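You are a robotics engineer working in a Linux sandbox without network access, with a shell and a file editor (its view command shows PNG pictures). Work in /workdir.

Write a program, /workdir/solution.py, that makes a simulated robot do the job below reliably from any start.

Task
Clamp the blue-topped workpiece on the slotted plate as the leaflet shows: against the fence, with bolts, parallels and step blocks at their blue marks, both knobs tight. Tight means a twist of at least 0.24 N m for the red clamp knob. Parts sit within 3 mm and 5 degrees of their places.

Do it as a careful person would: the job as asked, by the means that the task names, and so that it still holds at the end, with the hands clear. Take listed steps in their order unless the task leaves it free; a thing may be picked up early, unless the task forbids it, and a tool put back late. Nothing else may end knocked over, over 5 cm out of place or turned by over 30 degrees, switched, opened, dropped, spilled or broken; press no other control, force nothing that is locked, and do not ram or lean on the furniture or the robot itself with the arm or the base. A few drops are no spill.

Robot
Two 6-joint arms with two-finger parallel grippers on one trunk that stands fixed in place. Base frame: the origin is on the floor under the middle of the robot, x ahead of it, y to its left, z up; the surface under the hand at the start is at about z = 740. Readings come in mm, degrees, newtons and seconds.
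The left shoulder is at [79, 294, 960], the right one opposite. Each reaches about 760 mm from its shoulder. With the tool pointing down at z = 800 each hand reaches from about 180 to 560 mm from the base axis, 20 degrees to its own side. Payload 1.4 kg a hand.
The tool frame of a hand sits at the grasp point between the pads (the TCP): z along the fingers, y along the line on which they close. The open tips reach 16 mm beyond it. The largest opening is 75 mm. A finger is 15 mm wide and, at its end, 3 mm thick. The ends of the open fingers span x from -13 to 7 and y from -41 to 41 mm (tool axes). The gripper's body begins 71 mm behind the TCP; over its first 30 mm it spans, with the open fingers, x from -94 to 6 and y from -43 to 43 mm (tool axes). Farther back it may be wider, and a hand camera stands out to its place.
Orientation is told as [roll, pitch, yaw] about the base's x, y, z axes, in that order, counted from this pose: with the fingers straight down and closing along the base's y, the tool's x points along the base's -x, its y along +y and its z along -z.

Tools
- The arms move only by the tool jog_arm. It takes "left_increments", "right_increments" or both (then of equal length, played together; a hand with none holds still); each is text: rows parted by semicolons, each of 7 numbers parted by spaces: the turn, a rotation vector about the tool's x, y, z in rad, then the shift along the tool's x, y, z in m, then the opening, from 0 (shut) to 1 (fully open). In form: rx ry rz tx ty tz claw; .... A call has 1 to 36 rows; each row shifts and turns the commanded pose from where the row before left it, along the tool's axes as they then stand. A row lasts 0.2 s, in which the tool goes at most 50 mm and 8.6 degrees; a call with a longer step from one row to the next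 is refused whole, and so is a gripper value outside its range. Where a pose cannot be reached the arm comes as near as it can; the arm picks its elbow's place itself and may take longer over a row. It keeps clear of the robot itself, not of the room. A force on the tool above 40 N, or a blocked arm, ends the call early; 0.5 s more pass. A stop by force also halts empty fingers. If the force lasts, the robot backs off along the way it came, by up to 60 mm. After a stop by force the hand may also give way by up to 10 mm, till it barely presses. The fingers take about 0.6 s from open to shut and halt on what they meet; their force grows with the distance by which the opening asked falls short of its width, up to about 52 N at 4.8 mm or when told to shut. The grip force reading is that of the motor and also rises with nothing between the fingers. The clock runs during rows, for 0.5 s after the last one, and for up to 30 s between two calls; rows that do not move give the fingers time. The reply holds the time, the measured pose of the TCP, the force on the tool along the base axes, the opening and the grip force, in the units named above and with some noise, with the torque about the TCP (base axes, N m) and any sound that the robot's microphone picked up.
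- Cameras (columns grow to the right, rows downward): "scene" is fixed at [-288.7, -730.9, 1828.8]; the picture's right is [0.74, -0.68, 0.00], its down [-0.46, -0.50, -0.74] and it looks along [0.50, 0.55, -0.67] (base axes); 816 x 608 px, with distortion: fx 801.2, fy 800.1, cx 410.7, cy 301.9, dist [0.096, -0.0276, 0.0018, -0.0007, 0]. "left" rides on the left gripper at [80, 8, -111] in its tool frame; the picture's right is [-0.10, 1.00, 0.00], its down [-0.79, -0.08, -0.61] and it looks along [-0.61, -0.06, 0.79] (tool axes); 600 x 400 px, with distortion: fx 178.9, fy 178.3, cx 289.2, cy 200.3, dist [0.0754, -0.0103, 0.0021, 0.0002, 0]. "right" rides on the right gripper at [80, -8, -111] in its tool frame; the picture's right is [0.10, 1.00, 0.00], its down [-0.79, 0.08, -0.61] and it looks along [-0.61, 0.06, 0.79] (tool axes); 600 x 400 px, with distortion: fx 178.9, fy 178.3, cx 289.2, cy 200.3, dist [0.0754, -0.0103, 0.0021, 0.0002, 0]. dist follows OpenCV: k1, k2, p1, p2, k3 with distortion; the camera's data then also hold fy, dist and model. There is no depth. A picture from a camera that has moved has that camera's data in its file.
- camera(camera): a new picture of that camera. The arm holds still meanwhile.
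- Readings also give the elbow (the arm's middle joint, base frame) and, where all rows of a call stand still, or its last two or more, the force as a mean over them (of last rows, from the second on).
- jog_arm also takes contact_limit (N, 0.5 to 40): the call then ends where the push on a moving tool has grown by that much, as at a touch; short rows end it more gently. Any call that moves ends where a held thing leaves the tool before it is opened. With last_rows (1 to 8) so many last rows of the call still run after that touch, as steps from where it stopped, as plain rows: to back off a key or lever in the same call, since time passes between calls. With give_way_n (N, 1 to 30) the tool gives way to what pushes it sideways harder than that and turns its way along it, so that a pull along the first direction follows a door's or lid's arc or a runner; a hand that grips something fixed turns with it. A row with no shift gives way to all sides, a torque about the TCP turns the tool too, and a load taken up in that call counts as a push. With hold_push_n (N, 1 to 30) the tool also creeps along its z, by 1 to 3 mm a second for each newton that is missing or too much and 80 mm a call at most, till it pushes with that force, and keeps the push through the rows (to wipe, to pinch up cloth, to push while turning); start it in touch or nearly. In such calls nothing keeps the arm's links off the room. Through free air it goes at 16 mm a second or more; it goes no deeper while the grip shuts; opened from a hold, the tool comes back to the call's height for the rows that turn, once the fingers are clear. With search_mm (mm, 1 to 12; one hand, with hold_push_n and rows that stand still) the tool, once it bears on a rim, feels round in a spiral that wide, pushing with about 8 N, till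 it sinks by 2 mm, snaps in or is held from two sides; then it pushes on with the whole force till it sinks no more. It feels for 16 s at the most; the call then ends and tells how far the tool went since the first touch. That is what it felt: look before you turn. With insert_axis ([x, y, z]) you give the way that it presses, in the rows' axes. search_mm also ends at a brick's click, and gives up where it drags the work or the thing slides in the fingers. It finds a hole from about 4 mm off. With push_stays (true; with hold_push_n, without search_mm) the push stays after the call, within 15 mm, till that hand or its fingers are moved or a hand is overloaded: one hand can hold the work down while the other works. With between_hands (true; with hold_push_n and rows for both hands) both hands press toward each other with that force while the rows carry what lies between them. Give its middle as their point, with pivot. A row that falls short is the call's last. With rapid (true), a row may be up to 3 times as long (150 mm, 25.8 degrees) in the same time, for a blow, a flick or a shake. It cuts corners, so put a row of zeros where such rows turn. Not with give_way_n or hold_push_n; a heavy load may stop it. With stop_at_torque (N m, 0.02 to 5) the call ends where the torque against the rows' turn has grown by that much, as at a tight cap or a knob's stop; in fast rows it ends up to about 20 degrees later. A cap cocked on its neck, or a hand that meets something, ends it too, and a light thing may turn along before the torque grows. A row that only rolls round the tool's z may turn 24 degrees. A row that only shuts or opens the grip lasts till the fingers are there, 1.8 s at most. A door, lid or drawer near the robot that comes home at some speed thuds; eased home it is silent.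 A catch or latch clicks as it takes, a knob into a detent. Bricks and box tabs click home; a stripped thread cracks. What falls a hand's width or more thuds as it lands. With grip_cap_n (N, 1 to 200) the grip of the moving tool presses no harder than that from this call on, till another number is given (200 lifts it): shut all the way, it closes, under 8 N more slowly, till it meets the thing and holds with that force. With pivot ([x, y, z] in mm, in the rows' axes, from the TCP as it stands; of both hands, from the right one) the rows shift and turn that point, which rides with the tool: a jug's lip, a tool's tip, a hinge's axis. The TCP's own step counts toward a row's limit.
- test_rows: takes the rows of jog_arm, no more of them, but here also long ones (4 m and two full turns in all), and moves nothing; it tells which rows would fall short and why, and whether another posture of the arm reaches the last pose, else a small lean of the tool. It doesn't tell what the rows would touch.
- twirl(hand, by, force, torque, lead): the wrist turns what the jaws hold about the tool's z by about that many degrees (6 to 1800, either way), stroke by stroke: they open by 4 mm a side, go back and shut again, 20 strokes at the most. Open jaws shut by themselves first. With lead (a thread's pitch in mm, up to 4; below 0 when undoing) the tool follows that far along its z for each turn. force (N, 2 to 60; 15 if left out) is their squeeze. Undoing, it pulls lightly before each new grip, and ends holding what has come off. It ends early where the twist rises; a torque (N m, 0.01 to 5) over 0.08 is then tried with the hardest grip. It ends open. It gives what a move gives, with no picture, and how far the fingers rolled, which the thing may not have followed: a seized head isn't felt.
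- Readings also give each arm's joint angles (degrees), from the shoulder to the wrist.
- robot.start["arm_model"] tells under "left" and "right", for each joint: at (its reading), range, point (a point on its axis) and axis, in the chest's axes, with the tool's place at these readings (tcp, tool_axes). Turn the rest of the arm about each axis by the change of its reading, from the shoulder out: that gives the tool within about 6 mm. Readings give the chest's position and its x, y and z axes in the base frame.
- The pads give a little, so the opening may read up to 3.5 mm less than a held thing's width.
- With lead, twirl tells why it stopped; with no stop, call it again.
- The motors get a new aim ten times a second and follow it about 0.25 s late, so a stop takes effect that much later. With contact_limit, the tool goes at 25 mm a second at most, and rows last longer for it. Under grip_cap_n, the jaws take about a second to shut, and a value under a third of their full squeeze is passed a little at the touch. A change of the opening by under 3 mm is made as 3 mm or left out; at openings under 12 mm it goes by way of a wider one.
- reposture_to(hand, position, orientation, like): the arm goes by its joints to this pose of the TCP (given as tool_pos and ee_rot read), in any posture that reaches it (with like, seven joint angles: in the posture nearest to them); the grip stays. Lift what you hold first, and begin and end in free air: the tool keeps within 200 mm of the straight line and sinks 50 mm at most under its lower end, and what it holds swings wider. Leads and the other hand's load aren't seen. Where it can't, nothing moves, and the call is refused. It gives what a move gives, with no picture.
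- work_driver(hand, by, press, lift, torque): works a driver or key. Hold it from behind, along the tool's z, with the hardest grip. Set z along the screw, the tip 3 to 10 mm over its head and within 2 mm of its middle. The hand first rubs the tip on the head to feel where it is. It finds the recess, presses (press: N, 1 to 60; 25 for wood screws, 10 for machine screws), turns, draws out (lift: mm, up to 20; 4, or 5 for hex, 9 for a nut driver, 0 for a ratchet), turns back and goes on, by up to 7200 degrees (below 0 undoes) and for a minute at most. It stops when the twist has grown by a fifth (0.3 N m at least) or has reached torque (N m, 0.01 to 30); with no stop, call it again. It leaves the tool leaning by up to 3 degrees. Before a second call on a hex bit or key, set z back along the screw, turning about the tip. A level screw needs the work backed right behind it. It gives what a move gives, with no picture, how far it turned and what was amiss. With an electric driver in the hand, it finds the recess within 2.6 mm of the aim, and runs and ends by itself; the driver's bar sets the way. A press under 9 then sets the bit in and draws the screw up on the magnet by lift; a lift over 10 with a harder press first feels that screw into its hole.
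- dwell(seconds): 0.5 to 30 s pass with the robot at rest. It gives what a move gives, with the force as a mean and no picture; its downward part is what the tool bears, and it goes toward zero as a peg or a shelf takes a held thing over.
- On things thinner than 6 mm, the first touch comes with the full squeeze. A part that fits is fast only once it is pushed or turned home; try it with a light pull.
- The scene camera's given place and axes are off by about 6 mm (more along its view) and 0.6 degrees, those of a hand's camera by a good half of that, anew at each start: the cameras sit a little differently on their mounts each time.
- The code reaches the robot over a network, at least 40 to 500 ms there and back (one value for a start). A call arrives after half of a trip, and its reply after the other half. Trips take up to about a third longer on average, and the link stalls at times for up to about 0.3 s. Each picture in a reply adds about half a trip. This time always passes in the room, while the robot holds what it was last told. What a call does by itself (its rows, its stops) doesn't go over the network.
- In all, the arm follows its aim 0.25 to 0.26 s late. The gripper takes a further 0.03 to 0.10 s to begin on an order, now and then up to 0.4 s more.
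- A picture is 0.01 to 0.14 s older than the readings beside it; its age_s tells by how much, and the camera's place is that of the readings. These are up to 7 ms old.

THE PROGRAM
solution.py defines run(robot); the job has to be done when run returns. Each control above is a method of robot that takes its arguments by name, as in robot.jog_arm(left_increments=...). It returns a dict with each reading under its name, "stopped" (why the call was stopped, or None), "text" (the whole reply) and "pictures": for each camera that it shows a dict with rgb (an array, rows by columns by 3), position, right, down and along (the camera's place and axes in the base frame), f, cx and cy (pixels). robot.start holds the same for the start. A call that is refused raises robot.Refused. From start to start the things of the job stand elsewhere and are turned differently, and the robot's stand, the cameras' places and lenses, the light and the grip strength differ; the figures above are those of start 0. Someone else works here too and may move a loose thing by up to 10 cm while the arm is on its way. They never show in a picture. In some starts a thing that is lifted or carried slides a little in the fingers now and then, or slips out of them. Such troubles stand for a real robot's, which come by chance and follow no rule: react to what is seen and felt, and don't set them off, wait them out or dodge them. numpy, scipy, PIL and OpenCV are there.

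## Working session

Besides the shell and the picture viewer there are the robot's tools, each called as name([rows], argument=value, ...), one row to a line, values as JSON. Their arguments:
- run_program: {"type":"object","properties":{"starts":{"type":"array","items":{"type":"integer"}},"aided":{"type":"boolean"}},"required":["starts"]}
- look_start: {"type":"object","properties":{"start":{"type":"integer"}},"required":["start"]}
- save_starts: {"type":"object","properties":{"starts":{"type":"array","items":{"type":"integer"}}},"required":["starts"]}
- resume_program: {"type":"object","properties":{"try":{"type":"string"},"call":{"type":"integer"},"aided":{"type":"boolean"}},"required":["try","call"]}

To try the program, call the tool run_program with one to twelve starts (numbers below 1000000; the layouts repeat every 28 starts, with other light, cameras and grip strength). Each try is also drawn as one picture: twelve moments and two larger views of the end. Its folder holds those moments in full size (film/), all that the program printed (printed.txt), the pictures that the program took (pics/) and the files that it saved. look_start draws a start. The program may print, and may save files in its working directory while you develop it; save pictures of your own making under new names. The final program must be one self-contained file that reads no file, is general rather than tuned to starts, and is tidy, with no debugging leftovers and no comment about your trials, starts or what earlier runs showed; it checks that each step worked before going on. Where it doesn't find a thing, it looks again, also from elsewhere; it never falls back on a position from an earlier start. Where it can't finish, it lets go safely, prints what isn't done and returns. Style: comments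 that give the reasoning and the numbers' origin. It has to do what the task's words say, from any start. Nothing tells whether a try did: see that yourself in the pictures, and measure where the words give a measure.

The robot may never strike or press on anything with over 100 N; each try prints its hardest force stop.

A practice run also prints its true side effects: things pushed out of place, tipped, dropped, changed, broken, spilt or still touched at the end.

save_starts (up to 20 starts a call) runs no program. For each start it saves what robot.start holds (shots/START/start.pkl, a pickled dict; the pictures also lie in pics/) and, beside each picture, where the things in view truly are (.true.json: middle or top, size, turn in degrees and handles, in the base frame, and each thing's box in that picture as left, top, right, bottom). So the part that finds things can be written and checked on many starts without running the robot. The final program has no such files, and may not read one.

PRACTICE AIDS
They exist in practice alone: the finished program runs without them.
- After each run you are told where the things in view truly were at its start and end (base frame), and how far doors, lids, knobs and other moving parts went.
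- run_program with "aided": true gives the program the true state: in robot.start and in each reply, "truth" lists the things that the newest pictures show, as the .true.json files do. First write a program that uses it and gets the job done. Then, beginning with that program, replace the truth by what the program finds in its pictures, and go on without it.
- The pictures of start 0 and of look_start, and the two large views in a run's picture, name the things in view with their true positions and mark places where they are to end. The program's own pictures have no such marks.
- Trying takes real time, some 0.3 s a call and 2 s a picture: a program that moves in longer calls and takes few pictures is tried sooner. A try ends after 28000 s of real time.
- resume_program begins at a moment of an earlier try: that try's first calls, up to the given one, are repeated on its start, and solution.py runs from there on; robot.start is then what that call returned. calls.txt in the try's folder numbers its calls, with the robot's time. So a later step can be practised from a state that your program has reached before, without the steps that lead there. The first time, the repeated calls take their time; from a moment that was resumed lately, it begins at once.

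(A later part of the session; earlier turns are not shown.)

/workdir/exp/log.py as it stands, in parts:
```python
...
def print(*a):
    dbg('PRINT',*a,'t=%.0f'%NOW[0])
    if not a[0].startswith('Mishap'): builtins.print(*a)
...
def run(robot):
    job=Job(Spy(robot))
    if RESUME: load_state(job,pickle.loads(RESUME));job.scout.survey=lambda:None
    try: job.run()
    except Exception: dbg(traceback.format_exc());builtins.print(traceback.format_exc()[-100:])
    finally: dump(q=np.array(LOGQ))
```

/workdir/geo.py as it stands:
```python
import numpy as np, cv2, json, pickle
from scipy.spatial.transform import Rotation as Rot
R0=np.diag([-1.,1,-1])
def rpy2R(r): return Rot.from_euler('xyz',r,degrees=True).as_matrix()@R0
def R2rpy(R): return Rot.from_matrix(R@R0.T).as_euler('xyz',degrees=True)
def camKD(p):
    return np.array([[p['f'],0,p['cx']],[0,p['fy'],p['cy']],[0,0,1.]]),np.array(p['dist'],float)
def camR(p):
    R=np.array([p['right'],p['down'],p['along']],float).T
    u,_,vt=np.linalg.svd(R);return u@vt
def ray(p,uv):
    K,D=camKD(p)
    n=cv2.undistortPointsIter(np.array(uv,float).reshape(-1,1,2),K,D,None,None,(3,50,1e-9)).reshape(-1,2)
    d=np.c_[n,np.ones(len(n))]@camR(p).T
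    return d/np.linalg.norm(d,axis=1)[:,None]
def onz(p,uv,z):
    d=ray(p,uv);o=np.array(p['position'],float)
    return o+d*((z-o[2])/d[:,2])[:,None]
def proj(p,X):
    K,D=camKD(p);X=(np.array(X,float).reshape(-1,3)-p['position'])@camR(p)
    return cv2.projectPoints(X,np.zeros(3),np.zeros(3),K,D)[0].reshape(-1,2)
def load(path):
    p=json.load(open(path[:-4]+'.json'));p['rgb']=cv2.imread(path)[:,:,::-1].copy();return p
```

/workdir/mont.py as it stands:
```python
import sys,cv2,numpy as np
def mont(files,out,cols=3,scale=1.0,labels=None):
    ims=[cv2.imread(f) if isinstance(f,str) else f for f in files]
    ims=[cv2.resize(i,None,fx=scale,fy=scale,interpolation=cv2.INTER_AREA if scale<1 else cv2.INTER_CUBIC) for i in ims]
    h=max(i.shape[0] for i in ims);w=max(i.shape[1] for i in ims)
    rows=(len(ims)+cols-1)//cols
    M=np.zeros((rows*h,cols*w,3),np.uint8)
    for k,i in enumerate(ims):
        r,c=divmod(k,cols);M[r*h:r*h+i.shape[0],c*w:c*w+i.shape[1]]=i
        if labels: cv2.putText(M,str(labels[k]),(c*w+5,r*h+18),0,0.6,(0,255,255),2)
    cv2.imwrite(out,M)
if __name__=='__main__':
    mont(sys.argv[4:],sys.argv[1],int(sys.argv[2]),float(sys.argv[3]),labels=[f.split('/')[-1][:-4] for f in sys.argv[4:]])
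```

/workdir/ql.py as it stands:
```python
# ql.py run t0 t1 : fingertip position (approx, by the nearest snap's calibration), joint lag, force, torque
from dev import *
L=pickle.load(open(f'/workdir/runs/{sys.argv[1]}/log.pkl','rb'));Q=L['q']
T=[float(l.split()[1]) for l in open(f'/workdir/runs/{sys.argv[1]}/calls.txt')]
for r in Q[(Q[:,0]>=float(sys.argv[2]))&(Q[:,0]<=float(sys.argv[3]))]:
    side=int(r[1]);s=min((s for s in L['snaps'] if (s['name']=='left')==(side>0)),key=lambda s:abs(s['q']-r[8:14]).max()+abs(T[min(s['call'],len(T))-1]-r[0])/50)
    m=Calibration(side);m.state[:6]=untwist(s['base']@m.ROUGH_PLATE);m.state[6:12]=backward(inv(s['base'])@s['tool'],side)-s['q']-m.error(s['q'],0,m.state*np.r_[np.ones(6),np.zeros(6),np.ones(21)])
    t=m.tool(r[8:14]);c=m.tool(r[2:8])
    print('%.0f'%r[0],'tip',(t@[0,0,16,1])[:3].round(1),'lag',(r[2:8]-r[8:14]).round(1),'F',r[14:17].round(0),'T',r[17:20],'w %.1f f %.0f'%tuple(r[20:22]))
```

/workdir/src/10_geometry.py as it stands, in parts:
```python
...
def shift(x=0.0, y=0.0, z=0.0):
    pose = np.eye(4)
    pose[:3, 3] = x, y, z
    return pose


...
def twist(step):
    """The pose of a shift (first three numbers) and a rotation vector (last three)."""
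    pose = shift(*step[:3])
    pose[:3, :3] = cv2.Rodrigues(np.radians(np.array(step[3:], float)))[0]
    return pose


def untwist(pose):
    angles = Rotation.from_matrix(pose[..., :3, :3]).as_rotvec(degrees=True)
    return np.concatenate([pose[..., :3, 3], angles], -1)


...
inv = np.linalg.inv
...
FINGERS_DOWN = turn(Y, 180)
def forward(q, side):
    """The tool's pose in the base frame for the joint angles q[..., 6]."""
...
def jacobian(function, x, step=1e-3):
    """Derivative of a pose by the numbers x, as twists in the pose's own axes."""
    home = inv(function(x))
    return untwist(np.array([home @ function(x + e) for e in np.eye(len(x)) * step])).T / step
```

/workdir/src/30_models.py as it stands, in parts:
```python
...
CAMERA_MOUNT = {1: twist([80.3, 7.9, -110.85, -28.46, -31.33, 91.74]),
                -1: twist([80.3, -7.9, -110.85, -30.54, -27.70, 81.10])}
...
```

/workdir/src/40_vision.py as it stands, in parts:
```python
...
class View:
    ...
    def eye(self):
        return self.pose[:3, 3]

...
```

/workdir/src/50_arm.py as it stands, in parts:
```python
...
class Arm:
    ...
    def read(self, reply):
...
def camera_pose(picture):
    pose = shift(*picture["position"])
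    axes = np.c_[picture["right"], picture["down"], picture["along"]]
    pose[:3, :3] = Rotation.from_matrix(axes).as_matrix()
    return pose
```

```bash
cd /workdir && export OMP_NUM_THREADS=1; cat > tmp/a.py <<'EOF'
from dev import *
for st in (0,1,2,3,19,25,6):
    S=pickle.load(open(f'shots/{st}/start.pkl','rb'))
    for name,side in(('left',1),('right',-1)):
        q=np.delete(S[name+'_joint angles'],2);F=forward(q,side)
        pose=shift(*S[name+'_tool_pos']);pose[:3,:3]=Rotation.from_euler('xyz',S[name+'_ee_rot'],True).as_matrix();pose=pose@FINGERS_DOWN
        cam=camera_pose(S['pictures'][name])@inv(CAMERA_MOUNT[side])
        print(st,name[0],'read-fk',(pose-F)[:3,3].round(1),untwist(pose@inv(F))[3:],'cam-fk',(cam-F)[:3,3].round(1),untwist(cam@inv(F))[3:],'cam-read',(cam-pose)[:3,3].round(1),S['chest position'])
print(S['pictures']['left']['position'],S['pictures']['left']['right'],[k for k in S])
EOF
python - < tmp/a.py
```

```text
0 l read-fk [ 0.3 -0.4  0.2] [-0.05 -0.09  0.  ] cam-fk [0.3 0.5 0.2] [-0.01 -0.06  0.09] cam-read [ 0.   0.9 -0. ] [-0.0, -0.0, 960.2]
0 r read-fk [-0.1  0.  -0.2] [0.06 0.07 0.1 ] cam-fk [-0.9  0.3 -0.4] [0.13 0.06 0.19] cam-read [-0.8  0.2 -0.2] [-0.0, -0.0, 960.2]
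1 l read-fk [-0.4 -0.4 -0.1] [-0.12  0.06 -0.  ] cam-fk [-0.7  0.2  0. ] [-0.05  0.05  0.01] cam-read [-0.3  0.6  0.1] [0.1, -0.2, 959.9]
1 r read-fk [ 0.6 -0.3  0.2] [-0.03 -0.    0.1 ] cam-fk [ 0.1 -0.9  0.3] [-0.03 -0.06  0.05] cam-read [-0.5 -0.7  0.1] [0.1, -0.2, 959.9]
2 l read-fk [-0.2 -0.   0.1] [ 0.04 -0.01 -0.  ] cam-fk [-0.2 -0.8  0.2] [-0.06 -0.06 -0.06] cam-read [-0.  -0.8  0.1] [0.1, -0.2, 960.1]
2 r read-fk [ 0.4 -0.3 -0.2] [-0.06 -0.03  0.  ] cam-fk [ 1.   0.2 -0.2] [-0.06 -0.05 -0.04] cam-read [0.6 0.5 0. ] [0.1, -0.2, 960.1]
3 l read-fk [0.4 0.1 0.2] [ 0.09 -0.05 -0.  ] cam-fk [-0.5 -0.5  0.1] [ 0.   -0.01 -0.06] cam-read [-0.8 -0.7 -0.1] [0.0, 0.0, 960.0]
3 r read-fk [ 0.3 -0.   0.2] [ 0.11 -0.05 -0.1 ] cam-fk [ 1.  -0.1 -0.2] [ 0.05  0.03 -0.09] cam-read [ 0.6 -0.1 -0.3] [0.0, 0.0, 960.0]
19 l read-fk [-0.  -0.1  0.2] [-0.02 -0.03 -0.  ] cam-fk [ 0.4 -0.7  0.2] [ 0.02 -0.06 -0.13] cam-read [ 0.4 -0.6  0. ] [-0.2, -0.1, 960.0]
19 r read-fk [-0.1  0.2 -0.2] [0.   0.09 0.  ] cam-fk [ 0.   1.5 -0.1] [ 0.13 -0.06 -0.03] cam-read [0.1 1.3 0.1] [-0.2, -0.1, 960.0]
25 l read-fk [ 0.1 -0.1 -0.3] [-0.03 -0.02  0.  ] cam-fk [-0.4  0.1 -0.4] [-0.09  0.02 -0.04] cam-read [-0.5  0.2 -0.2] [0.0, -0.1, 960.0]
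25 r read-fk [ 0.1 -0.  -0.1] [-0. -0. -0.] cam-fk [ 0.3 -1.1  0.1] [-0.02 -0.05 -0.01] cam-read [ 0.2 -1.1  0.2] [0.0, -0.1, 960.0]
6 l read-fk [-0.   0.1  0.1] [ 0.02 -0.01 -0.  ] cam-fk [-0.3  0.6  0.1] [ 0.01  0.03 -0.04] cam-read [-0.2  0.5  0. ] [0.1, 0.0, 960.1]
6 r read-fk [-0.1  0.   0.1] [ 0.04  0.   -0.  ] cam-fk [-0.6 -0.8  0. ] [ 0.07 -0.04  0.03] cam-read [-0.5 -0.8 -0.1] [0.1, 0.0, 960.1]
[ 209.5  432.7 1074.8] [0.1  1.   0.01] ['stopped', 'text', 'time_s', 'left_tool_pos', 'left_ee_rot', 'left_force', 'left_wrist_torque', 'left_grip_width', 'left_gripper_force', 'left_joint angles', 'left_elbow', 'right_tool_pos', 'right_ee_rot', 'right_force', 'right_wrist_torque', 'right_grip_width', 'right_gripper_force', 'right_joint angles', 'right_elbow', 'chest position', 'chest axes', 'pictures', 'arm_model']
```

```bash
cd /workdir && export OMP_NUM_THREADS=1; cat > tmp/a.py <<'EOF'
from dev import *
for run in('runs/027_start19','runs/027_start6','runs/027_start3'):
  L=pickle.load(open(run+'/log.pkl','rb'));Q=L['q']
  C=open(run+'/calls.txt').read().split('\n');T=[float(l.split()[1]) for l in C if l]
  for side in(1,-1):
    q=Q[Q[:,1]==side];Y_=[];A={k:[] for k in('joint','base','tool')}
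    for s in L['snaps']:
        if (s['name']=='left')!=(side>0): continue
        t=T[s['call']-1];i=np.searchsorted(q[:,0],t+.01)-1
        if t-q[i,0]>1: continue
        b=q[i,8:14];F=forward(b,side);Y_.append(untwist(inv(F)@forward(s['q'],side)))
        A['joint'].append(jacobian(lambda x:forward(x,side),b));A['base'].append(jacobian(lambda x:shift(0,0,960)@twist(x)@shift(0,0,-960)@F,np.zeros(6)));A['tool'].append(np.eye(6))
    w=np.array([1,1,1,3,3,3.]);y=(np.array(Y_)*w).ravel()
    print(run[-8:],side,len(Y_),'raw',np.std(Y_,0),'mean',np.mean(Y_,0))
    for ks in(['joint'],['base'],['tool'],['base','tool'],['joint','tool']):
        M=np.concatenate([np.array(A[k])*w[:,None] for k in ks],2).reshape(len(y),-1);c=np.linalg.lstsq(M,y,rcond=1e-6)[0]
        print('   ',ks,((y-M@c).reshape(-1,6)/w).std(0),c)
EOF
python - < tmp/a.py
```

```text
_start19 1 299 raw [0.3  0.53 0.24 0.04 0.07 0.04] mean [-0.2  -0.19  0.05 -0.   -0.    0.12]
    ['joint'] [0.28 0.3  0.2  0.04 0.04 0.04] [ 0.05  0.07 -0.14  0.03  0.06 -0.06]
    ['base'] [0.27 0.26 0.2  0.03 0.03 0.03] [ 0.13  0.11 -0.38  0.05 -0.05 -0.08]
    ['tool'] [0.3  0.53 0.24 0.04 0.07 0.04] [-0.2  -0.19  0.05 -0.   -0.    0.12]
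    ['base', 'tool'] [0.21 0.24 0.21 0.03 0.04 0.03] [ 0.36 -0.32 -0.44  0.04 -0.05 -0.02  0.09 -0.25 -0.11  0.02 -0.    0.09]
    ['joint', 'tool'] [0.24 0.27 0.21 0.04 0.04 0.04] [ 0.04  0.07 -0.15  0.01  0.08  0.03  0.15 -0.19 -0.02  0.05  0.02  0.11]
_start19 -1 248 raw [0.77 0.81 0.32 0.07 0.06 0.03] mean [-0.3   0.57 -0.03 -0.01 -0.07  0.08]
    ['joint'] [0.36 0.31 0.25 0.06 0.05 0.03] [ 0.11  0.04 -0.08 -0.07 -0.01  0.17]
    ['base'] [0.25 0.2  0.26 0.03 0.04 0.03] [-0.04  1.47 -0.38  0.06 -0.07 -0.04]
    ['tool'] [0.77 0.81 0.32 0.07 0.06 0.03] [-0.3   0.57 -0.03 -0.01 -0.07  0.08]
    ['base', 'tool'] [0.23 0.18 0.25 0.04 0.04 0.03] [-0.03  1.26 -0.34  0.04 -0.05 -0.    0.06 -0.08 -0.07 -0.01 -0.04  0.07]
    ['joint', 'tool'] [0.36 0.31 0.25 0.06 0.04 0.03] [ 0.11  0.08 -0.09 -0.08 -0.02  0.07  0.02 -0.04 -0.2   0.03 -0.01  0.1 ]
7_start6 1 326 raw [0.45 0.48 0.29 0.05 0.04 0.03] mean [ 0.36 -0.13 -0.17  0.03  0.    0.03]
    ['joint'] [0.37 0.28 0.26 0.05 0.04 0.03] [-0.05 -0.08  0.11  0.01 -0.01 -0.06]
    ['base'] [0.34 0.26 0.27 0.04 0.04 0.03] [-0.17  0.79  0.26  0.03  0.02 -0.03]
    ['tool'] [0.45 0.48 0.29 0.05 0.04 0.03] [ 0.36 -0.13 -0.17  0.03  0.    0.03]
    ['base', 'tool'] [0.34 0.25 0.27 0.04 0.04 0.03] [-0.14  0.65  0.21  0.02  0.01 -0.01  0.1  -0.08  0.01  0.03 -0.01  0.01]
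    ['joint', 'tool'] [0.37 0.27 0.26 0.05 0.04 0.03] [-0.05 -0.07  0.09  0.   -0.01  0.    0.13 -0.1  -0.03  0.03 -0.01  0.07]
7_start6 -1 376 raw [0.41 0.81 0.3  0.04 0.04 0.03] mean [ 0.61  0.18 -0.09 -0.03 -0.02  0.  ]
    ['joint'] [0.34 0.33 0.22 0.04 0.03 0.03] [-0.07 -0.16  0.27 -0.07 -0.04 -0.05]
    ['base'] [0.22 0.2  0.21 0.03 0.03 0.03] [-0.63 -0.88  0.29  0.01  0.03  0.  ]
    ['tool'] [0.41 0.81 0.3  0.04 0.04 0.03] [ 0.61  0.18 -0.09 -0.03 -0.02  0.  ]
    ['base', 'tool'] [0.21 0.2  0.2  0.03 0.03 0.03] [-0.6  -0.86  0.2  -0.    0.03  0.    0.05  0.04 -0.06 -0.02 -0.03  0.01]
    ['joint', 'tool'] [0.32 0.33 0.22 0.04 0.03 0.03] [-0.07 -0.11  0.24 -0.07 -0.02 -0.    0.07  0.07 -0.19 -0.01 -0.04 -0.05]
7_start3 1 132 raw [0.35 0.4  0.17 0.06 0.06 0.03] mean [ 0.03 -0.45 -0.09  0.08 -0.02  0.01]
    ['joint'] [0.18 0.28 0.18 0.04 0.04 0.03] [ 0.03 -0.04  0.05  0.03 -0.09  0.02]
    ['base'] [0.18 0.26 0.21 0.04 0.04 0.03] [-0.45 -0.    0.55 -0.03  0.07 -0.02]
    ['tool'] [0.35 0.4  0.17 0.06 0.06 0.03] [ 0.03 -0.45 -0.09  0.08 -0.02  0.01]
    ['base', 'tool'] [0.18 0.25 0.19 0.04 0.04 0.03] [-0.39 -0.2   0.51 -0.02  0.05 -0.    0.1  -0.08  0.04  0.04 -0.02  0.02]
    ['joint', 'tool'] [0.18 0.28 0.17 0.04 0.04 0.03] [ 0.03 -0.03  0.04  0.03 -0.08  0.02  0.01 -0.05 -0.09  0.01 -0.02  0.01]
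7_start3 -1 210 raw [0.54 0.42 0.33 0.08 0.05 0.04] mean [-0.03 -0.23  0.16 -0.02  0.01  0.  ]
    ['joint'] [0.33 0.25 0.27 0.06 0.04 0.04] [-0.07  0.12 -0.17  0.11 -0.01 -0.06]
    ['base'] [0.3  0.21 0.26 0.04 0.04 0.03] [ 0.7  -0.35  0.26 -0.02  0.06  0.01]
    ['tool'] [0.54 0.42 0.33 0.08 0.05 0.04] [-0.03 -0.23  0.16 -0.02  0.01  0.  ]
    ['base', 'tool'] [0.29 0.21 0.26 0.04 0.04 0.03] [ 0.79 -0.26  0.21 -0.03  0.07  0.    0.06  0.09 -0.1  -0.01 -0.02 -0.01]
    ['joint', 'tool'] [0.32 0.25 0.27 0.05 0.04 0.04] [-0.07  0.14 -0.2   0.13  0.01 -0.01  0.08  0.07 -0.03 -0.04 -0.03 -0.06]
```

```bash
cd /workdir && awk '/^STEP knob/{f=1} f' runs/027_start3/dbg.txt | grep -v "!! send\|load s=" | head -62 | cut -c1-190
```

```text
STEP knob -1
    snap 288 r t=1371 plate n=426 s=0.74 [-1.3  0.8 -1.   0.   0.2  0.1]
    snap 289 r t=1376 plate n=359 s=0.69 [-1.   0.8 -0.3  0.   0.1  0.2]
  review bolt (1.0 -42.3 -13.7 yaw -89.9 tilt 0.1) err [ 0.  -0.2  0.3] yaw 0
    snap 290 r t=1379 plate n=226 s=0.63 [-0.9  1.1  0.   0.1  0.1  0.2]
    snap 291 r t=1385 plate n=539 s=0.59 [-1.9  1.  -0.4 -0.   0.1  0.3]
   sightings knob [290, 291] 0.62+0.44 [-108. -182.  -19.] | 0.29+0.10 [-120. -196.  -17.]
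  inspect knob (-108.1 -182.3 -9.9 yaw 26.5 tilt 180.0) err [-0.1  0.7  0.1] yaw -0 T180 cpu 110
 pick knob right cost 10.2 w 30 tilt 38 q [-10.  34. 142.  11.  52.  76.] hold [  5.   0.   4. -51. -10. 150.] to (-125.0 80.0 -15.0 yaw -180.0 tilt 90.0)
     grip 46.0 -> 45.8
    snap 292 r t=1397 plate n=392 s=0.69 [-0.4  0.3  1.4  0.2 -0.1  0. ]
     sight c=0.26 s=0.27 n=100
PRINT Mishap: a knob is not where it was expected. t=1397
    snap 293 r t=1404 plate n=344 s=0.71 [ 0.6  0.1 -0.2  0.  -0.  -0.1]
    snap 294 r t=1409 plate n=384 s=0.78 [-0.5 -0.1 -0.8 -0.   0.1 -0.1]
  review bolt (1.3 -42.4 -13.7 yaw -89.9 tilt 0.1) err [ 0.3 -0.3  0.3] yaw 0
    snap 295 r t=1412 plate n=492 s=0.63 [ 0.3 -0.7 -0.1 -0.1 -0.1 -0. ]
    snap 296 r t=1420 plate n=310 s=0.61 [ 0.1 -0.6 -0.2 -0.1 -0.1 -0.1]
   sightings knob [295, 296] 0.64+0.49 [-108. -182.  -19.] | 0.22+0.10 [-123. -176.  -15.]
  inspect knob (-108.2 -182.2 -9.9 yaw 23.6 tilt 180.0) err [-0.2  0.8  0.1] yaw -0 T180 cpu 114
 pick knob right cost 10.2 w 30 tilt 37 q [-10.  33. 145.   8.  52.  79.] hold [  5.   0.   4. -51. -10. 150.] to (-125.0 80.0 -15.0 yaw -180.0 tilt 90.0)
     grip 46.0 -> 45.8
    snap 297 r t=1429 plate n=377 s=0.70 [ 0.4  0.2  1.5  0.1 -0.2  0. ]
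     sight c=0.29 s=0.28 n=100
   track knob (-108.7 -182.9 -9.9 yaw 23.6 tilt 180.0) moved [-0.7  0.4 -0.   0.   0.   0. ] err [-0.7  0.1  0.1] yaw -0 T180
    snap 298 r t=1431 plate n=305 s=0.74 [ 0.2 -0.   0.6  0.1 -0.1  0. ]
     sight c=0.17 s=0.35 n=99
PRINT Mishap: a knob is not where it was expected. t=1431
    snap 299 r t=1439 plate n=338 s=0.71 [ 0.6  0.2 -0.4  0.  -0.  -0. ]
    snap 300 r t=1444 plate n=389 s=0.76 [-0.6 -0.  -0.8 -0.1  0.1  0. ]
  review bolt (1.5 -42.4 -13.7 yaw -89.9 tilt 0.1) err [ 0.4 -0.3  0.3] yaw 0
    snap 301 r t=1447 plate n=490 s=0.64 [ 0.8 -0.9 -0.1 -0.1 -0.1 -0.1]
    snap 302 r t=1455 plate n=308 s=0.61 [ 0.4 -0.6  0.  -0.1 -0.1 -0.1]
   sightings knob [301, 302] 0.64+0.49 [-108. -183.  -19.]
  inspect knob (-108.1 -182.4 -9.9 yaw 22.6 tilt 180.0) err [-0.1  0.6  0.1] yaw 0 T180 cpu 118
 pick knob right cost 10.2 w 30 tilt 37 q [-10.  32. 145.   7.  52.  80.] hold [  5.   0.   4. -51. -10. 150.] to (-125.0 80.0 -15.0 yaw -180.0 tilt 90.0)
     grip 46.0 -> 45.8
    snap 303 r t=1464 plate n=380 s=0.71 [ 0.2  0.3  1.4  0.1 -0.2  0. ]
     sight c=0.29 s=0.28 n=98
   track knob (-108.9 -182.7 -9.9 yaw 22.6 tilt 180.0) moved [-0.9 -0.  -0.   0.   0.  -0. ] err [-0.9  0.3  0.1] yaw 0 T180
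    snap 304 r t=1467 plate n=306 s=0.75 [ 0.5 -0.   0.6  0.1 -0.1 -0. ]
     sight c=0.23 s=0.29 n=99
   track knob (-108.8 -182.9 -9.9 yaw 22.6 tilt 180.0) moved [ 0.   0.2 -0.  -0.  -0.   0. ] err [-0.8  0.1  0.1] yaw 0 T180
     settle 0 [ 1.05  0.    0.59  0.13 -0.08 -0.04] ()
     settle 3 [-0.75 -0.18 -5.36 -1.05 -0.51  0.23] ()
PRINT Mishap: the fingers did not get down round a knob. t=1475
    snap 305 r t=1483 plate n=345 s=0.73 [ 0.3  0.1 -0.4  0.   0.  -0.1]
    snap 306 r t=1488 plate n=375 s=0.74 [ 0.5 -1.  -0.7 -0.1  0.  -0.1]
  review bolt (1.4 -42.6 -13.8 yaw -89.9 tilt 0.2) err [ 0.4 -0.5  0.2] yaw 0
    snap 307 r t=1491 plate n=489 s=0.64 [ 0.2 -0.6 -0.3 -0.1 -0.1  0. ]
    snap 308 r t=1499 plate n=308 s=0.63 [-0.2 -0.1 -0.1 -0.  -0.  -0. ]
   sightings knob [307, 308] 0.65+0.48 [-108. -182.  -19.] | 0.26+0.07 [-123. -171.  -16.]
  inspect knob (-108.1 -182.3 -9.9 yaw 24.9 tilt 180.0) err [-0.1  0.7  0.1] yaw -0 T180 cpu 121
 pick knob right cost 10.2 w 30 tilt 37 q [-10.  33. 144.   9.  52.  78.] hold [  5.   0.   4. -51. -10. 150.] to (-125.0 80.0 -15.0 yaw -180.0 tilt 90.0)
     grip 46.0 -> 45.8
    snap 309 r t=1508 plate n=385 s=0.71 [-0.1  0.4  1.   0.1 -0.1  0. ]
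     sight c=0.27 s=0.29 n=99
   track knob (-108.9 -182.6 -9.9 yaw 24.8 tilt 180.0) moved [-0.8 -0.1 -0.   0.   0.   0. ] err [-0.9  0.4  0.1] yaw -0 T180
    snap 310 r t=1511 plate n=312 s=0.74 [ 0.6 -0.3  0.8  0.1 -0.1 -0.1]
     sight c=0.14 s=0.35 n=99
   track knob (-108.9 -182.8 -9.9 yaw 24.9 tilt 180.0) moved [-0.1  0.2 -0.  -0.  -0.  -0. ] err [-1.   0.2  0.1] yaw -0 T180
     settle 1 [ 1.34 -0.44  1.25 -0.01 -0.    0.34] ()
```

```bash
cd /workdir && awk '/^STEP knob/{f=1} f' runs/027_start24/dbg.txt | grep -v "!! send\|load s=\|snap\|wind" | head -100 | cut -c1-170
```

```text
STEP knob -1
  review bolt (-0.2 -42.9 -13.7 yaw -89.9 tilt 0.1) err [-0.1  0.1  0.3] yaw 0
   sightings knob [254, 255] 0.60+0.59 [-125. -175.  -20.]
  inspect knob (-124.7 -175.2 -10.0 yaw 38.1 tilt 179.9) err [ 0.2 -0.2  0. ] yaw -0 T180 cpu 97
 pick knob right cost 10.1 w 30 tilt 38 q [ 54.  46. 115.  47. 119. -45.] hold [  5.   0.   4. -51. -10. 150.] to (-125.0 60.0 -15.0 yaw -180.0 tilt 90.0)
     grip 46.0 -> 45.8
     sight c=0.32 s=0.69 n=99
   track knob (-124.9 -175.7 -9.9 yaw 38.0 tilt 179.9) moved [-0.5  0.4 -0.  -0.  -0.   0. ] err [ 0.1 -0.8  0.1] yaw 0 T180
     sight c=0.29 s=0.66 n=101
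   track knob (-125.0 -175.7 -9.8 yaw 37.6 tilt 179.9) moved [-0.1 -0.1 -0.1 -0.  -0.   0. ] err [-0.  -0.7  0.2] yaw -0 T180
     settle 0 [ 1.13  1.05 -0.26 -0.04 -0.16 -0.38] ()
     settle 3 [-0.15 -0.61 -0.65  0.24 -0.08  0.25] ()
     grip 0.0 -> 29.5
   see_load  (-122.6 -173.9 48.3 yaw 127.5 tilt 179.5) err [0.4 0.2 3.3] yaw 0 T179
   see_load  (-123.1 58.9 3.4 yaw 177.8 tilt 90.6) err [ 0.  -1.1  0.3] yaw -0 T91
   see_load  (-121.9 62.4 -9.8 yaw -178.5 tilt 89.4) err [ 0.1 -1.6  1.3] yaw 0 T90
     settle 0 [-1.61 -0.7  -0.85 -0.17  0.25  0.02] ()
  approach ->1.2 (-123.5 61.7 -13.8 yaw -178.0 tilt 89.3) F [-1.1, -1.5, 3.5]
  touch_down off 4.1 (-123.1 63.6 -14.6 yaw -177.4 tilt 88.8) aim (-125.0 60.0 -15.0 yaw -180.0 tilt 90.0)
     grip 46.5 -> 46.5
     sight c=0.18 s=0.10 n=108
PRINT Mishap: a knob is not where it was expected. t=1145
  review bolt (-0.3 -42.9 -13.8 yaw -89.9 tilt 0.1) err [-0.2  0.2  0.2] yaw 0
   sightings knob [265, 266] 0.81+0.45 [-112.   74.  -15.]
  inspect knob (-111.7 63.7 -15.0 yaw 179.4 tilt 90.0) err [-0.6 -0.3  0. ] yaw 0 T90 cpu 102
 pick knob left cost 5.1 w 30 tilt 15 q [ 48.  25. 127.  12.  80. -40.] hold [-11.  -0.   9. -21. 103. -16.] to (-129.0 133.0 -22.6 yaw -155.2 tilt 54.0)
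     grip 46.0 -> 45.5
     sight c=0.70 s=0.55 n=115
   track knob (-111.6 63.8 -14.9 yaw 179.1 tilt 90.0) moved [-0.1  0.1  0.1 -0.1 -0.2 -0. ] err [-0.5 -0.2  0.1] yaw 0 T90
     sight c=0.66 s=0.53 n=114
   track knob (-111.8 63.9 -14.9 yaw 178.9 tilt 90.0) moved [ 0.1 -0.   0.1 -0.1 -0.2 -0. ] err [-0.6 -0.1  0.1] yaw 0 T90
     settle 1 [-1.23 -1.24  0.76 -0.5  -0.35 -0.71] ()
     settle 0 [ 1.01  0.37 -0.4  -0.23  0.21  0.09] ()
     grip 0.0 -> 29.0
   see_load  (-113.5 63.9 39.7 yaw 177.9 tilt 90.2) err [-0.2  0.9  0.7] yaw 0 T90
   see_load  (-128.9 131.4 -0.8 yaw -155.6 tilt 54.4) err [0.1 0.5 1. ] yaw -0 T54
   see_load  (-126.3 127.5 -16.2 yaw -157.3 tilt 55.0) err [-0.4  0.7  0.5] yaw -0 T55
     settle 0 [-0.92  2.14 -2.    0.66  0.36  0.07] ()
  approach ->0.5 (-128.3 132.5 -22.1 yaw -155.5 tilt 53.9) F [-0.5, 2.4, 3.5]
  touch_down off 1.3 (-128.1 132.2 -22.6 yaw -155.9 tilt 53.9) aim (-129.0 133.0 -22.6 yaw -155.2 tilt 54.0)
     grip 46.9 -> 47.0
     sight c=0.67 s=0.71 n=114
   track knob (-127.2 129.8 -22.6 yaw -156.9 tilt 54.0) moved [ 0.2  2.2 -1.4 -1.3 -0.5 -0. ] err [ 0.  -0.3  0.3] yaw -0 T49
   sightings knob [274, 275] 0.78+0.48 [-123.  136.  -17.]
  inspect knob (-127.6 130.0 -22.6 yaw -162.5 tilt 54.0) err [ 0.3 -0.5  0.3] yaw -0 T49 cpu 105
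 pick knob left cost 2.9 w 30 tilt 39 q [ 12.  42. 123.  31.  57.  60.] hold [   1.    0.   22. -172.  -34.   23.] to (-0.2 -42.8 64.2 yaw 90.0 tilt 0.0)
     grip 43.0 -> 43.0
     sight c=0.73 s=0.69 n=117
   track knob (-127.9 129.8 -22.6 yaw -161.6 tilt 54.0) moved [ 0.3 -0.1 -0.3  0.6  0.3  0. ] err [-0.1 -0.7  0.3] yaw -0 T49
     sight c=0.74 s=0.72 n=115
   track knob (-127.7 130.6 -22.6 yaw -161.0 tilt 53.9) moved [-0.2 -0.5  0.6  0.5  0.2  0. ] err [0.  0.1 0.3] yaw -0 T49
     settle 0 [-1.16  1.26 -1.07  0.03  0.08  0.68] ()
     settle 2 [-0.14 -0.22  0.76 -0.1  -0.31  0.07] ()
     grip 0.0 -> 29.5
   see_load SLID (-125.6 130.0 32.4 yaw -160.3 tilt 53.3) err [0.1 0.5 1.4] yaw -0 T49
   see_load  (5.6 -41.7 86.1 yaw 90.5 tilt 0.1) err [-0.4  1.2  1.1] yaw -0 T4
   see_load  (2.7 -41.7 65.9 yaw 89.9 tilt 0.1) err [-0.3  1.3  0.9] yaw -0 T4
     settle 5 [ 0.4   0.3  -0.5   0.49 -0.3   0.24] ()
   see_load  (0.3 -44.7 69.7 yaw 89.7 tilt 1.0) err [0.3 1.5 0.7] yaw -0 T5
     settle 4 [ 0.15  0.24 -0.64  0.4  -0.17 -0.18] ()
   see_load  (0.7 -43.9 69.4 yaw 90.2 tilt 0.8) err [-0.4  1.3  0.4] yaw 0 T5
     settle 0 [-0.19  0.25 -0.9   0.41 -0.09 -0.18] ()
  approach ->0.8 (0.1 -42.9 65.1 yaw 90.2 tilt 0.4) F [-4.6, 4.6, 0.1]
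  push short [-2.5  1.8 -9.9] (2.3 -44.6 65.1 yaw 90.0 tilt 0.9)
   see_load  (1.1 -43.6 68.7 yaw 89.9 tilt 0.5) err [0.1 1.5 0.7] yaw -0 T5
     settle 4 [ 0.33 -0.01  0.2  -0.2  -0.07  0.15] ()
   see_load  (0.3 -43.7 68.3 yaw 89.8 tilt 0.4) err [0.3 1.4 1.3] yaw -0 T5
     settle 0 [ 0.19  0.02  0.19 -0.19 -0.04  0.21] ()
  approach ->-0.0 (-0.5 -42.7 64.2 yaw 89.9 tilt 0.1) F [0.2, -1.2, 1.0]
  push short [-0.2  0.8 -2.9] (0.0 -43.5 58.1 yaw 89.8 tilt 0.4)
     grip 46.3 -> 46.5
     sight c=0.28 s=0.70 n=114
   track knob (0.8 -44.5 56.5 yaw 90.5 tilt 0.0) moved [-1.2 -0.8  0.3  0.  -0.   0. ] err [ 0.8 -0.5  0.5] yaw 0
 pick knob left cost 2.8 w 30 tilt 7 q [45. 53. 56. 63. 97. 70.] hold [   0.   -0.   20. -175.  -35.   11.] to (0.0 -43.0 51.5 yaw -179.5 tilt 0.0)
     grip 49.4 -> 49.5
     sight c=0.71 s=0.77 n=110
   track knob (0.9 -44.1 56.5 yaw 90.6 tilt 0.0) moved [ 0.4 -0.1  0.   0.   0.   0. ] err [ 0.9 -0.1  0.5] yaw 0
     sight c=0.71 s=0.71 n=110
   track knob (0.7 -43.9 56.5 yaw 90.3 tilt 0.0) moved [ 0.2  0.2 -0.   0.   0.  -0. ] err [0.7 0.1 0.5] yaw 0
     settle 2 [-0.21 -0.87  1.51 -0.22 -0.18 -0.38] ()
     settle 0 [-0.42 -0.16 -0.46  0.25 -0.07  0.15] ()
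     settle 1 [-0.81  0.25 -0.42  0.51 -0.    0.18] ()
     grip 0.0 -> 29.5
     grip 48.0 -> 47.5
     settle 1 [0.03 0.32 2.03 0.03 0.09 0.35] ()
     grip 0.0 -> 29.5
     grip 48.0 -> 47.5
     settle 2 [-0.44 -0.   -0.53 -0.58  0.15  0.2 ] ()
     grip 0.0 -> 29.8
     grip 48.0 -> 47.8
     settle 4 [ -7.44   7.75 -10.23   1.13   1.     0.12] ()
     grip 0.0 -> 30.0
     grip 48.0 -> 47.8
     settle 3 [-0.42  0.01 -0.82 -0.19 -0.2   0.02] ()
     grip 0.0 -> 29.8
     grip 48.0 -> 47.8
     settle 2 [ -8.54   9.41 -12.51   1.48   1.79   0.24] ()
     grip 0.0 -> 30.0
     grip 48.0 -> 47.8
     settle 2 [ -8.62  10.27 -15.12   1.57   1.66   0.11] ()
```

```bash
cd /workdir && cat src/80_planner.py; sed -n 175,240p src/45_finder.py
```

```text
# ---------------------------------------------------------------- planning grasps

def on_finger(points, margin):
    """Which points (tool frame) lie within the finger's outline, seen along the closing axis."""
    x, z = points[..., X], points[..., Z]
    back = np.interp(z, [-72, -12, 8, FINGER_TIP], [-88, -29.5, -11, FINGER_END])
    return (z < FINGER_TIP + margin) & (x < FINGER_FRONT + margin) & (x > back - margin)


@functools.cache
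class Grasps:
    """The ways to hold a kind of part: tool poses in the part's frame, widths and costs."""

    CELL = 1.5
    PAD = (points := grid(np.arange(-30, 7, CELL), [0], np.arange(15.25, -8, -CELL)))[on_finger(points, 0)]

    def __init__(self, kind):
        found = [self.sample(kind, pinch, angle)
                 for pinch in kind.pinches for angle in np.arange(0, 360, 7.5)]
        self.tools, self.widths, self.costs = (np.concatenate(column) for column in zip(*found))

    def sample(self, kind, pinch, angle):
        """The grasps of a pair of faces whose fingers point one way."""
        corners = np.vstack([box(x0, x1, 0, 0, z0, z1) for x0, x1, z0, z1 in pinch.faces])
        local = apply(turn(Y, -angle), corners)
        low, size = local.min(0), np.ptp(local, axis=0)
        depths = np.unique(np.minimum([6, 9, 13, 18, 26, 36, 48, size[Z] - 1.2], size[Z] + 3))
        side = np.clip(size[X] / 2 - 5, 0, 21)
        aside = low[X] + size[X] / 2 + np.linspace(-side, side, 2 * round(side / 7) + 1)
        tools = np.array([turn(Y, angle) @ shift(x, 0, low[Z] + depth - FINGER_TIP) @ flip
                          for x in aside for depth in depths for flip in turns(2)])
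        pad = apply(tools, self.PAD)
        x, z = pad[..., X, None], pad[..., Z, None]
        x0, x1, z0, z1 = pinch.faces.T
        touch = ((x > x0) & (x < x1) & (z > z0) & (z < z1)).any(-1)
        area = touch.sum(1) * self.CELL ** 2 + 1e-6
        centre = (touch[..., None] * pad).sum(1) * self.CELL ** 2 / area[:, None]
        skin = apply(inv(pinch.frame), kind.skin)
        lever = norm((centre - skin.mean(0))[:, ::2], axis=1)
        # The part must stay out of the palm, and its wider places away from the fingers.
        held = apply(inv(tools), skin)
        wider = abs(skin[:, Y]) > pinch.width / 2 + 0.3
        fits = (held[..., Z].min(1) > -52) & ~on_finger(held[:, wider], 1.5).any(1) & (area > 20)
        costs = 50 / np.minimum(area, 160) + lever / 18 + pinch.width ** 2 / 9000
        return pinch.frame @ tools[fits], np.full(fits.sum(), pinch.width), costs[fits]


class Stop:
    """Somewhere a part is taken from or brought to, with what each grasp costs there.

    `poses` are equally good poses of the part. From each it must also be able to make the
    `moves` (motions in the world frame). Tilting the fingers by `tilt` degrees costs one unit.
    With `closing`, they have to close along that world axis.
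    """

    SPARE = 3.5  # mm between a pad and the part as the fingers come and go

    def __init__(self, rig, kind, poses, relief, moves=(), tilt=40, toll=0, closing=None):
        self.rig, self.kind, self.poses, self.relief = rig, kind, poses, relief
        self.grasps = Grasps(kind)
        self.moves = [np.eye(4), *moves]
        tools = poses[:, None] @ self.grasps.tools
        # With a level closing axis the fingers can come and go straight down and up.
        sound = (tools[..., Z, Z] < -0.36) & (abs(tools[..., Z, Y]) < 0.3)
        if closing is not None:
            sound &= abs(tools[..., closing, Y]) > 0.9
        sound[sound] = (tools[sound][:, Z] @ HAND_OUTLINE.T).min(1) > TABLE
        tools = tools[sound]
        lean = np.degrees(np.arccos(-tools[:, Z, Z].clip(-1, 1)))
        self.costs = np.full((2,) + sound.shape, np.inf)
        for costs, arm in zip(self.costs, rig.arms):
            q = arm.joints(np.array([*self.moves, shift(z=35)])[:, None] @ tools)
            costs[sound] = comfort(q).max(0) + 1.5 * stretch(q[0]) + (lean / tilt) ** 2 + toll
        self.checked = ~np.isfinite(self.costs).any(0)

    def check(self, grasps):
        """Add the cost of tight room to these grasps; that is too slow to do for all."""
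        i, j = np.nonzero(~self.checked[:, grasps])
        j = grasps[j]
        self.checked[i, j] = True
        tools = self.poses[i] @ self.grasps.tools[j]
        opening = np.minimum(self.grasps.widths[j] + 2 * self.SPARE, MAX_OPENING)
        room = np.min([self.relief.hand_room(move @ tools, opening, 0.7) for move in self.moves], 0)
        tips = FINGER_SKIN[::12] + opening[:, None, None] * [0, 0.5, 0]
        litter = self.rig.bench.in_litter(apply(tools, np.hstack([tips, tips * [1, -1, 1]])))
        self.costs[:, i, j] += np.where(room < 0, np.inf, 2.5 / (room.clip(0) + 1) + litter / 4)

    def pose_for(self, arm, grasp):
        return self.poses[self.costs[arm, :, grasp].argmin()]


class Move:
    """The first move on the cheapest way from `origin` to `target`, by way of other stops if
    that pays. Room is checked only along the way that looks best, until that way stands."""

    def __init__(self, origin, target, others=()):
        stops, grasps, self.kind = [target, *others, origin], origin.grasps, origin.kind
        unchecked = True
        while unchecked:
            unchecked = False
            visit = np.array([stop.costs.min(1).ravel() for stop in stops])
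            # The cost from each stop to the target; four moves bring any part upright and there.
            onward = np.r_[0, np.full(len(others) + 1, np.inf)]
            for _ in range(4):
                arrive = (visit + onward[:, None])[:-1]
                leave = visit + np.tile(grasps.costs, 2) + arrive.min(0)
                onward[1:] = leave[1:].min(1)
            self.cost, here = onward[-1], len(stops) - 1
            if np.isinf(self.cost):
                return
            while here:
                best = np.argsort(leave[here])[:120]
                there, (arm, grasp) = arrive[:, best[0]].argmin(), divmod(best[0], len(grasps.costs))
                if stops[here] is origin:
                    self.arm, self.target = origin.rig.arms[arm], stops[there]
                    self.width, self.hold = grasps.widths[grasp], inv(grasps.tools[grasp])
                    self.start, self.end = origin.pose_for(arm, grasp), self.target.pose_for(arm, grasp)
                for stop in (stops[here], stops[there]):
                    if not stop.checked[:, grasp].all():
                        unchecked = True
                        stop.check(np.unique(best[np.isfinite(leave[here, best])] % len(grasps.costs)))
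                here = there

    def feasible(self):
        if np.isinf(self.cost):
            raise Mishap(f"neither arm has a way to take a {self.kind.name} as it is needed")
        return self


def table_spots(rig, kind, point, but=()):
    """Free spots of the table: three where both arms reach best, and one near a point."""
    spots, room = rig.bench.free_spots(kind, but)
    far = np.max([norm((spots - arm.shoulder)[:, :2], axis=1) for arm in rig.arms], 0)
    chosen = []
    for distance in (far, far, far, norm(spots - point, axis=1)):
        cost = distance / 60 - np.minimum(room, 70) / 15
        cost += sum(10 * (norm(spots - spot, axis=1) < 70) for spot in chosen)
        chosen.append(spots[cost.argmin()])
    return chosen


def table_stops(rig, thing, relief):
    kind, stops = thing.kind, []
    spots = table_spots(rig, kind, thing.middle, [thing])
    # An upright part is left so; any other may have to be turned over step by step.
    upright = (thing.pose @ kind.symmetry)[:, Z, Z].max() > 0.9
    for rest in kind.rests[:1 if upright else None]:
        alike = ((rest @ kind.symmetry @ inv(rest))[:, Z, Z] > 0.99).sum()
        stops += [Stop(rig, kind, shift(*spot) @ turn(Z, heading) @ rest @ kind.symmetry, relief,
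                       toll=kind.middle(rest)[Z] / 40)
                  for spot in spots for heading in np.arange(0, 360 / alike, 30)]
    return stops


def plan(rig, thing, target):
    """The next move of a thing towards the target: straight there, or to a spot on the table."""
    kind, relief = thing.kind, target.relief
    origin = Stop(rig, kind, thing.pose @ kind.symmetry, relief)
    move = Move(origin, target)
    if move.cost < 6:
        return move
    others = table_stops(rig, thing, relief)
    move = Move(origin, target, others)
    # At the very edge of reach it is taken askew, and swings into line as the fingers close.
    for skew in (12, 24, 36):
        if np.isfinite(move.cost):
            break
        turned = about(thing.middle, turn(Z, [skew, -skew])) @ thing.pose
        origin = Stop(rig, kind, (turned[:, None] @ kind.symmetry).reshape(-1, 4, 4), relief)
        move = Move(origin, target, others)
    return move.feasible()

def paint_contrast(views, patch, paint, pose, others):
    corners = apply(pose, np.vstack(patch))
    half = 1.2 * norm(corners - corners.mean(0), axis=1).max() + 6
    results = [Window(view, corners.mean(0), half, paint, others).contrast(patch, pose)
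               for view in views]
    return sum(c * share for c, share in results) / max(sum(share for _, share in results), 0.6)


def paint_spots(views, paint, patch, attitudes, points, others, count):
    """Places on a sheet of points where the paint looks like the patch does from above."""
    image, weight = mosaic(views, points, paint, others)
    image = np.where(weight > 0, image, 0.3).astype(np.float32)
    cell = points[1, 0, 0] - points[0, 0, 0]
    outlines = [[apply(pose, piece)[:, 1::-1] / cell for piece in patch] for pose in attitudes]
    match = np.max([cv2.filter2D(image, -1, template(*stencil(o, 45))) for o in outlines], 0)
    # Tall parts smear when views are merged, so a plain blot of their size counts as well.
    width = np.ptp(np.vstack(outlines[0]), axis=0).min()
    match += cv2.GaussianBlur(image, (0, 0), width / 3) - cv2.GaussianBlur(image, (0, 0), 1.5 * width)
    peak = (match >= cv2.dilate(match, np.ones((15, 15), np.uint8))) & (match > 0.2)
    peak &= cv2.erode(np.uint8(weight > 0), np.ones((3, 3), np.uint8)) > 0
    return points[peak][np.argsort(-match[peak])[:count]]


def pose_guesses(views, kind, ground, others, spots):
    """Poses on the sheet of points `ground` whose silhouettes fit the kind's paint; best first."""
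    guesses = []
    for rest in kind.rests:
        patch = kind.patch(rest)
        offset = apply(rest, np.vstack(patch)).mean(0)
        alike = (rest @ kind.symmetry @ inv(rest))[:, 2, 2] > 0.99
        attitudes = turn(Z, np.arange(0, 360 / alike.sum(), 9)) @ shift(*-offset) @ rest
        sheet = ground + [0, 0, offset[2]]
        for spot in paint_spots(views, kind.paint, patch, attitudes, sheet, others, spots):
            for view in closest_views(views, spot, others, 1):
                window = Window(view, spot, 1.2 * kind.solid.radius + 8, kind.paint, others)
                slid = [window.slide(patch, pose) for pose in shift(*spot) @ attitudes]
                scores, poses = map(np.array, zip(*slid))
                scores *= (scores >= np.roll(scores, 1)) & (scores >= np.roll(scores, -1))
                for i in np.argsort(-scores)[:min(2, (scores > 0.25).sum())]:
                    near = closest_views(views, kind.middle(poses[i]), others)
                    guesses.append((paint_contrast(near, patch, kind.paint, poses[i], others), poses[i]))
    return [pose for _, pose in sorted(guesses, key=lambda guess: -guess[0])]


def find(views, kind, ground, others, spots, expected=(), seats=()):
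    """Sightings of parts of a kind, each at a place of its own; the best first.

    `expected` are poses from earlier sightings, `seats` those that a socket or peg prescribes.
    """
    guesses = [*expected, *pose_guesses(views, kind, ground, others, spots)[:6 + spots]]
    found = [Sighting(views, kind, pose, flat_doubt(pose, 2.5, 4, 2), others) for pose in guesses]
    # A part may also lean on something; six free numbers fit better by chance, hence the odds.
    found += [Sighting(views, kind, s.pose, flat_doubt(s.pose, 3, 4, 4, 9), others, -0.15)
              for s in sorted(found, key=lambda s: -s.score)[:4]]
    found += [Sighting(views, kind, pose, flat_doubt(pose, 1.5, 1, 1), others, 0.25) for pose in seats]
    apart = []
    for sighting in sorted(found, key=lambda sighting: -sighting.score):
        if all(norm(sighting.middle - other.middle) > 16 for other in apart):
            apart.append(sighting)
    return apart
```

```bash
cd /workdir && export OMP_NUM_THREADS=1; awk '/^STEP knob/{f=1} f' runs/027_start3/dbg.txt | grep "!! send" | head -8 | cut -c1-330; python ql.py 027_start3 1464 1478;  python sv.py 027_start3 60 -108,-182,-20 302 303 304; cat sv.py
```

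```text
1464 tip [-110.8 -179.2   31.5] lag [-0.2  1.2 -0.2 -0.2 -0.6 -0.1] F [1. 0. 4.] T [-0.1   0.04  0.05] w 45.8 f 0
1467 tip [-110.7 -179.7   -4.5] lag [-0.3  1.1 -0.6 -0.1 -0.6 -0.1] F [0. 1. 2.] T [-0.08  0.02  0.02] w 45.8 f 0
1469 tip [-107.3 -180.2  -18.8] lag [-0.2  1.6 -0.9 -1.  -0.5 -0.2] F [-2.  2.  8.] T [-0.73  0.02 -0.03] w 45.8 f 1
1470 tip [-107.3 -180.   -19.1] lag [-0.2  2.3 -0.9 -1.4 -0.4 -0.6] F [-3.  1. 12.] T [-1.25  0.08 -0.14] w 45.8 f 1
1471 tip [-107.2 -179.8  -18. ] lag [ 0.1  2.7 -0.6 -2.3  0.2 -0.2] F [-4.  1. 16.] T [-1.62 -0.1  -0.3 ] w 45.8 f 0
1472 tip [-107.8 -179.1  -16.3] lag [-0.1  0.7 -0.7 -0.3 -0.2 -0.6] F [-2. -0.  1.] T [-0.53 -0.14 -0.09] w 45.8 f 0
1474 tip [-108.  -179.7  -17.3] lag [ 0.1  2.5 -0.7 -0.  -0.1 -0.4] F [-4.  1. 11.] T [-1.17 -0.13 -0.25] w 45.8 f 0
1475 tip [-107.6 -178.9  -15.7] lag [ 0.3  3.1 -0.2 -0.9  0.5  0.1] F [-3.  0. 15.] T [-1.55 -0.42 -0.5 ] w 45.5 f 0
1478 tip [-104.9 -179.    31.9] lag [-0.  -0.  -0.7  0.2 -0.1 -0.5] F [ 0. -0. -2.] T [ 0.05 -0.06  0.04] w 45.8 f 0
# usage: sv.py run half what n...   what: kind name (zoom on the nearest known thing/load), overlays all known things
from dev import *
run,half,what=sys.argv[1],float(sys.argv[2]),sys.argv[3]
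L,get=runviews(run);ims=[]
for n in map(int,sys.argv[4:]):
    v=get(n);s=v.info;items=[(KIND[k].solid,p) for k,p in s['things'] if p is not None]
    if s['load']: items.append((KIND[s['load']].solid,s['tool']@s['hold']))
    c=[KIND[k].middle(p) for k,p in s['things'] if p is not None and k.startswith(what)]
    if what=='load': p=KIND[s['load']].middle(s['tool']@s['hold'])
    elif what=='tcp': p=s['tool'][:3,3]
    elif ',' in what: p=np.array(eval(what),float)
    else: p=min(c,key=lambda m:norm(m-s['tool'][:3,3]))
    if half==0: ims.append(full(v));continue
    ims+=[label(zoom(v,p,half,380)[0],n),over(v,p,half,items,380,items)]
tile(ims,4 if half else 3)
```

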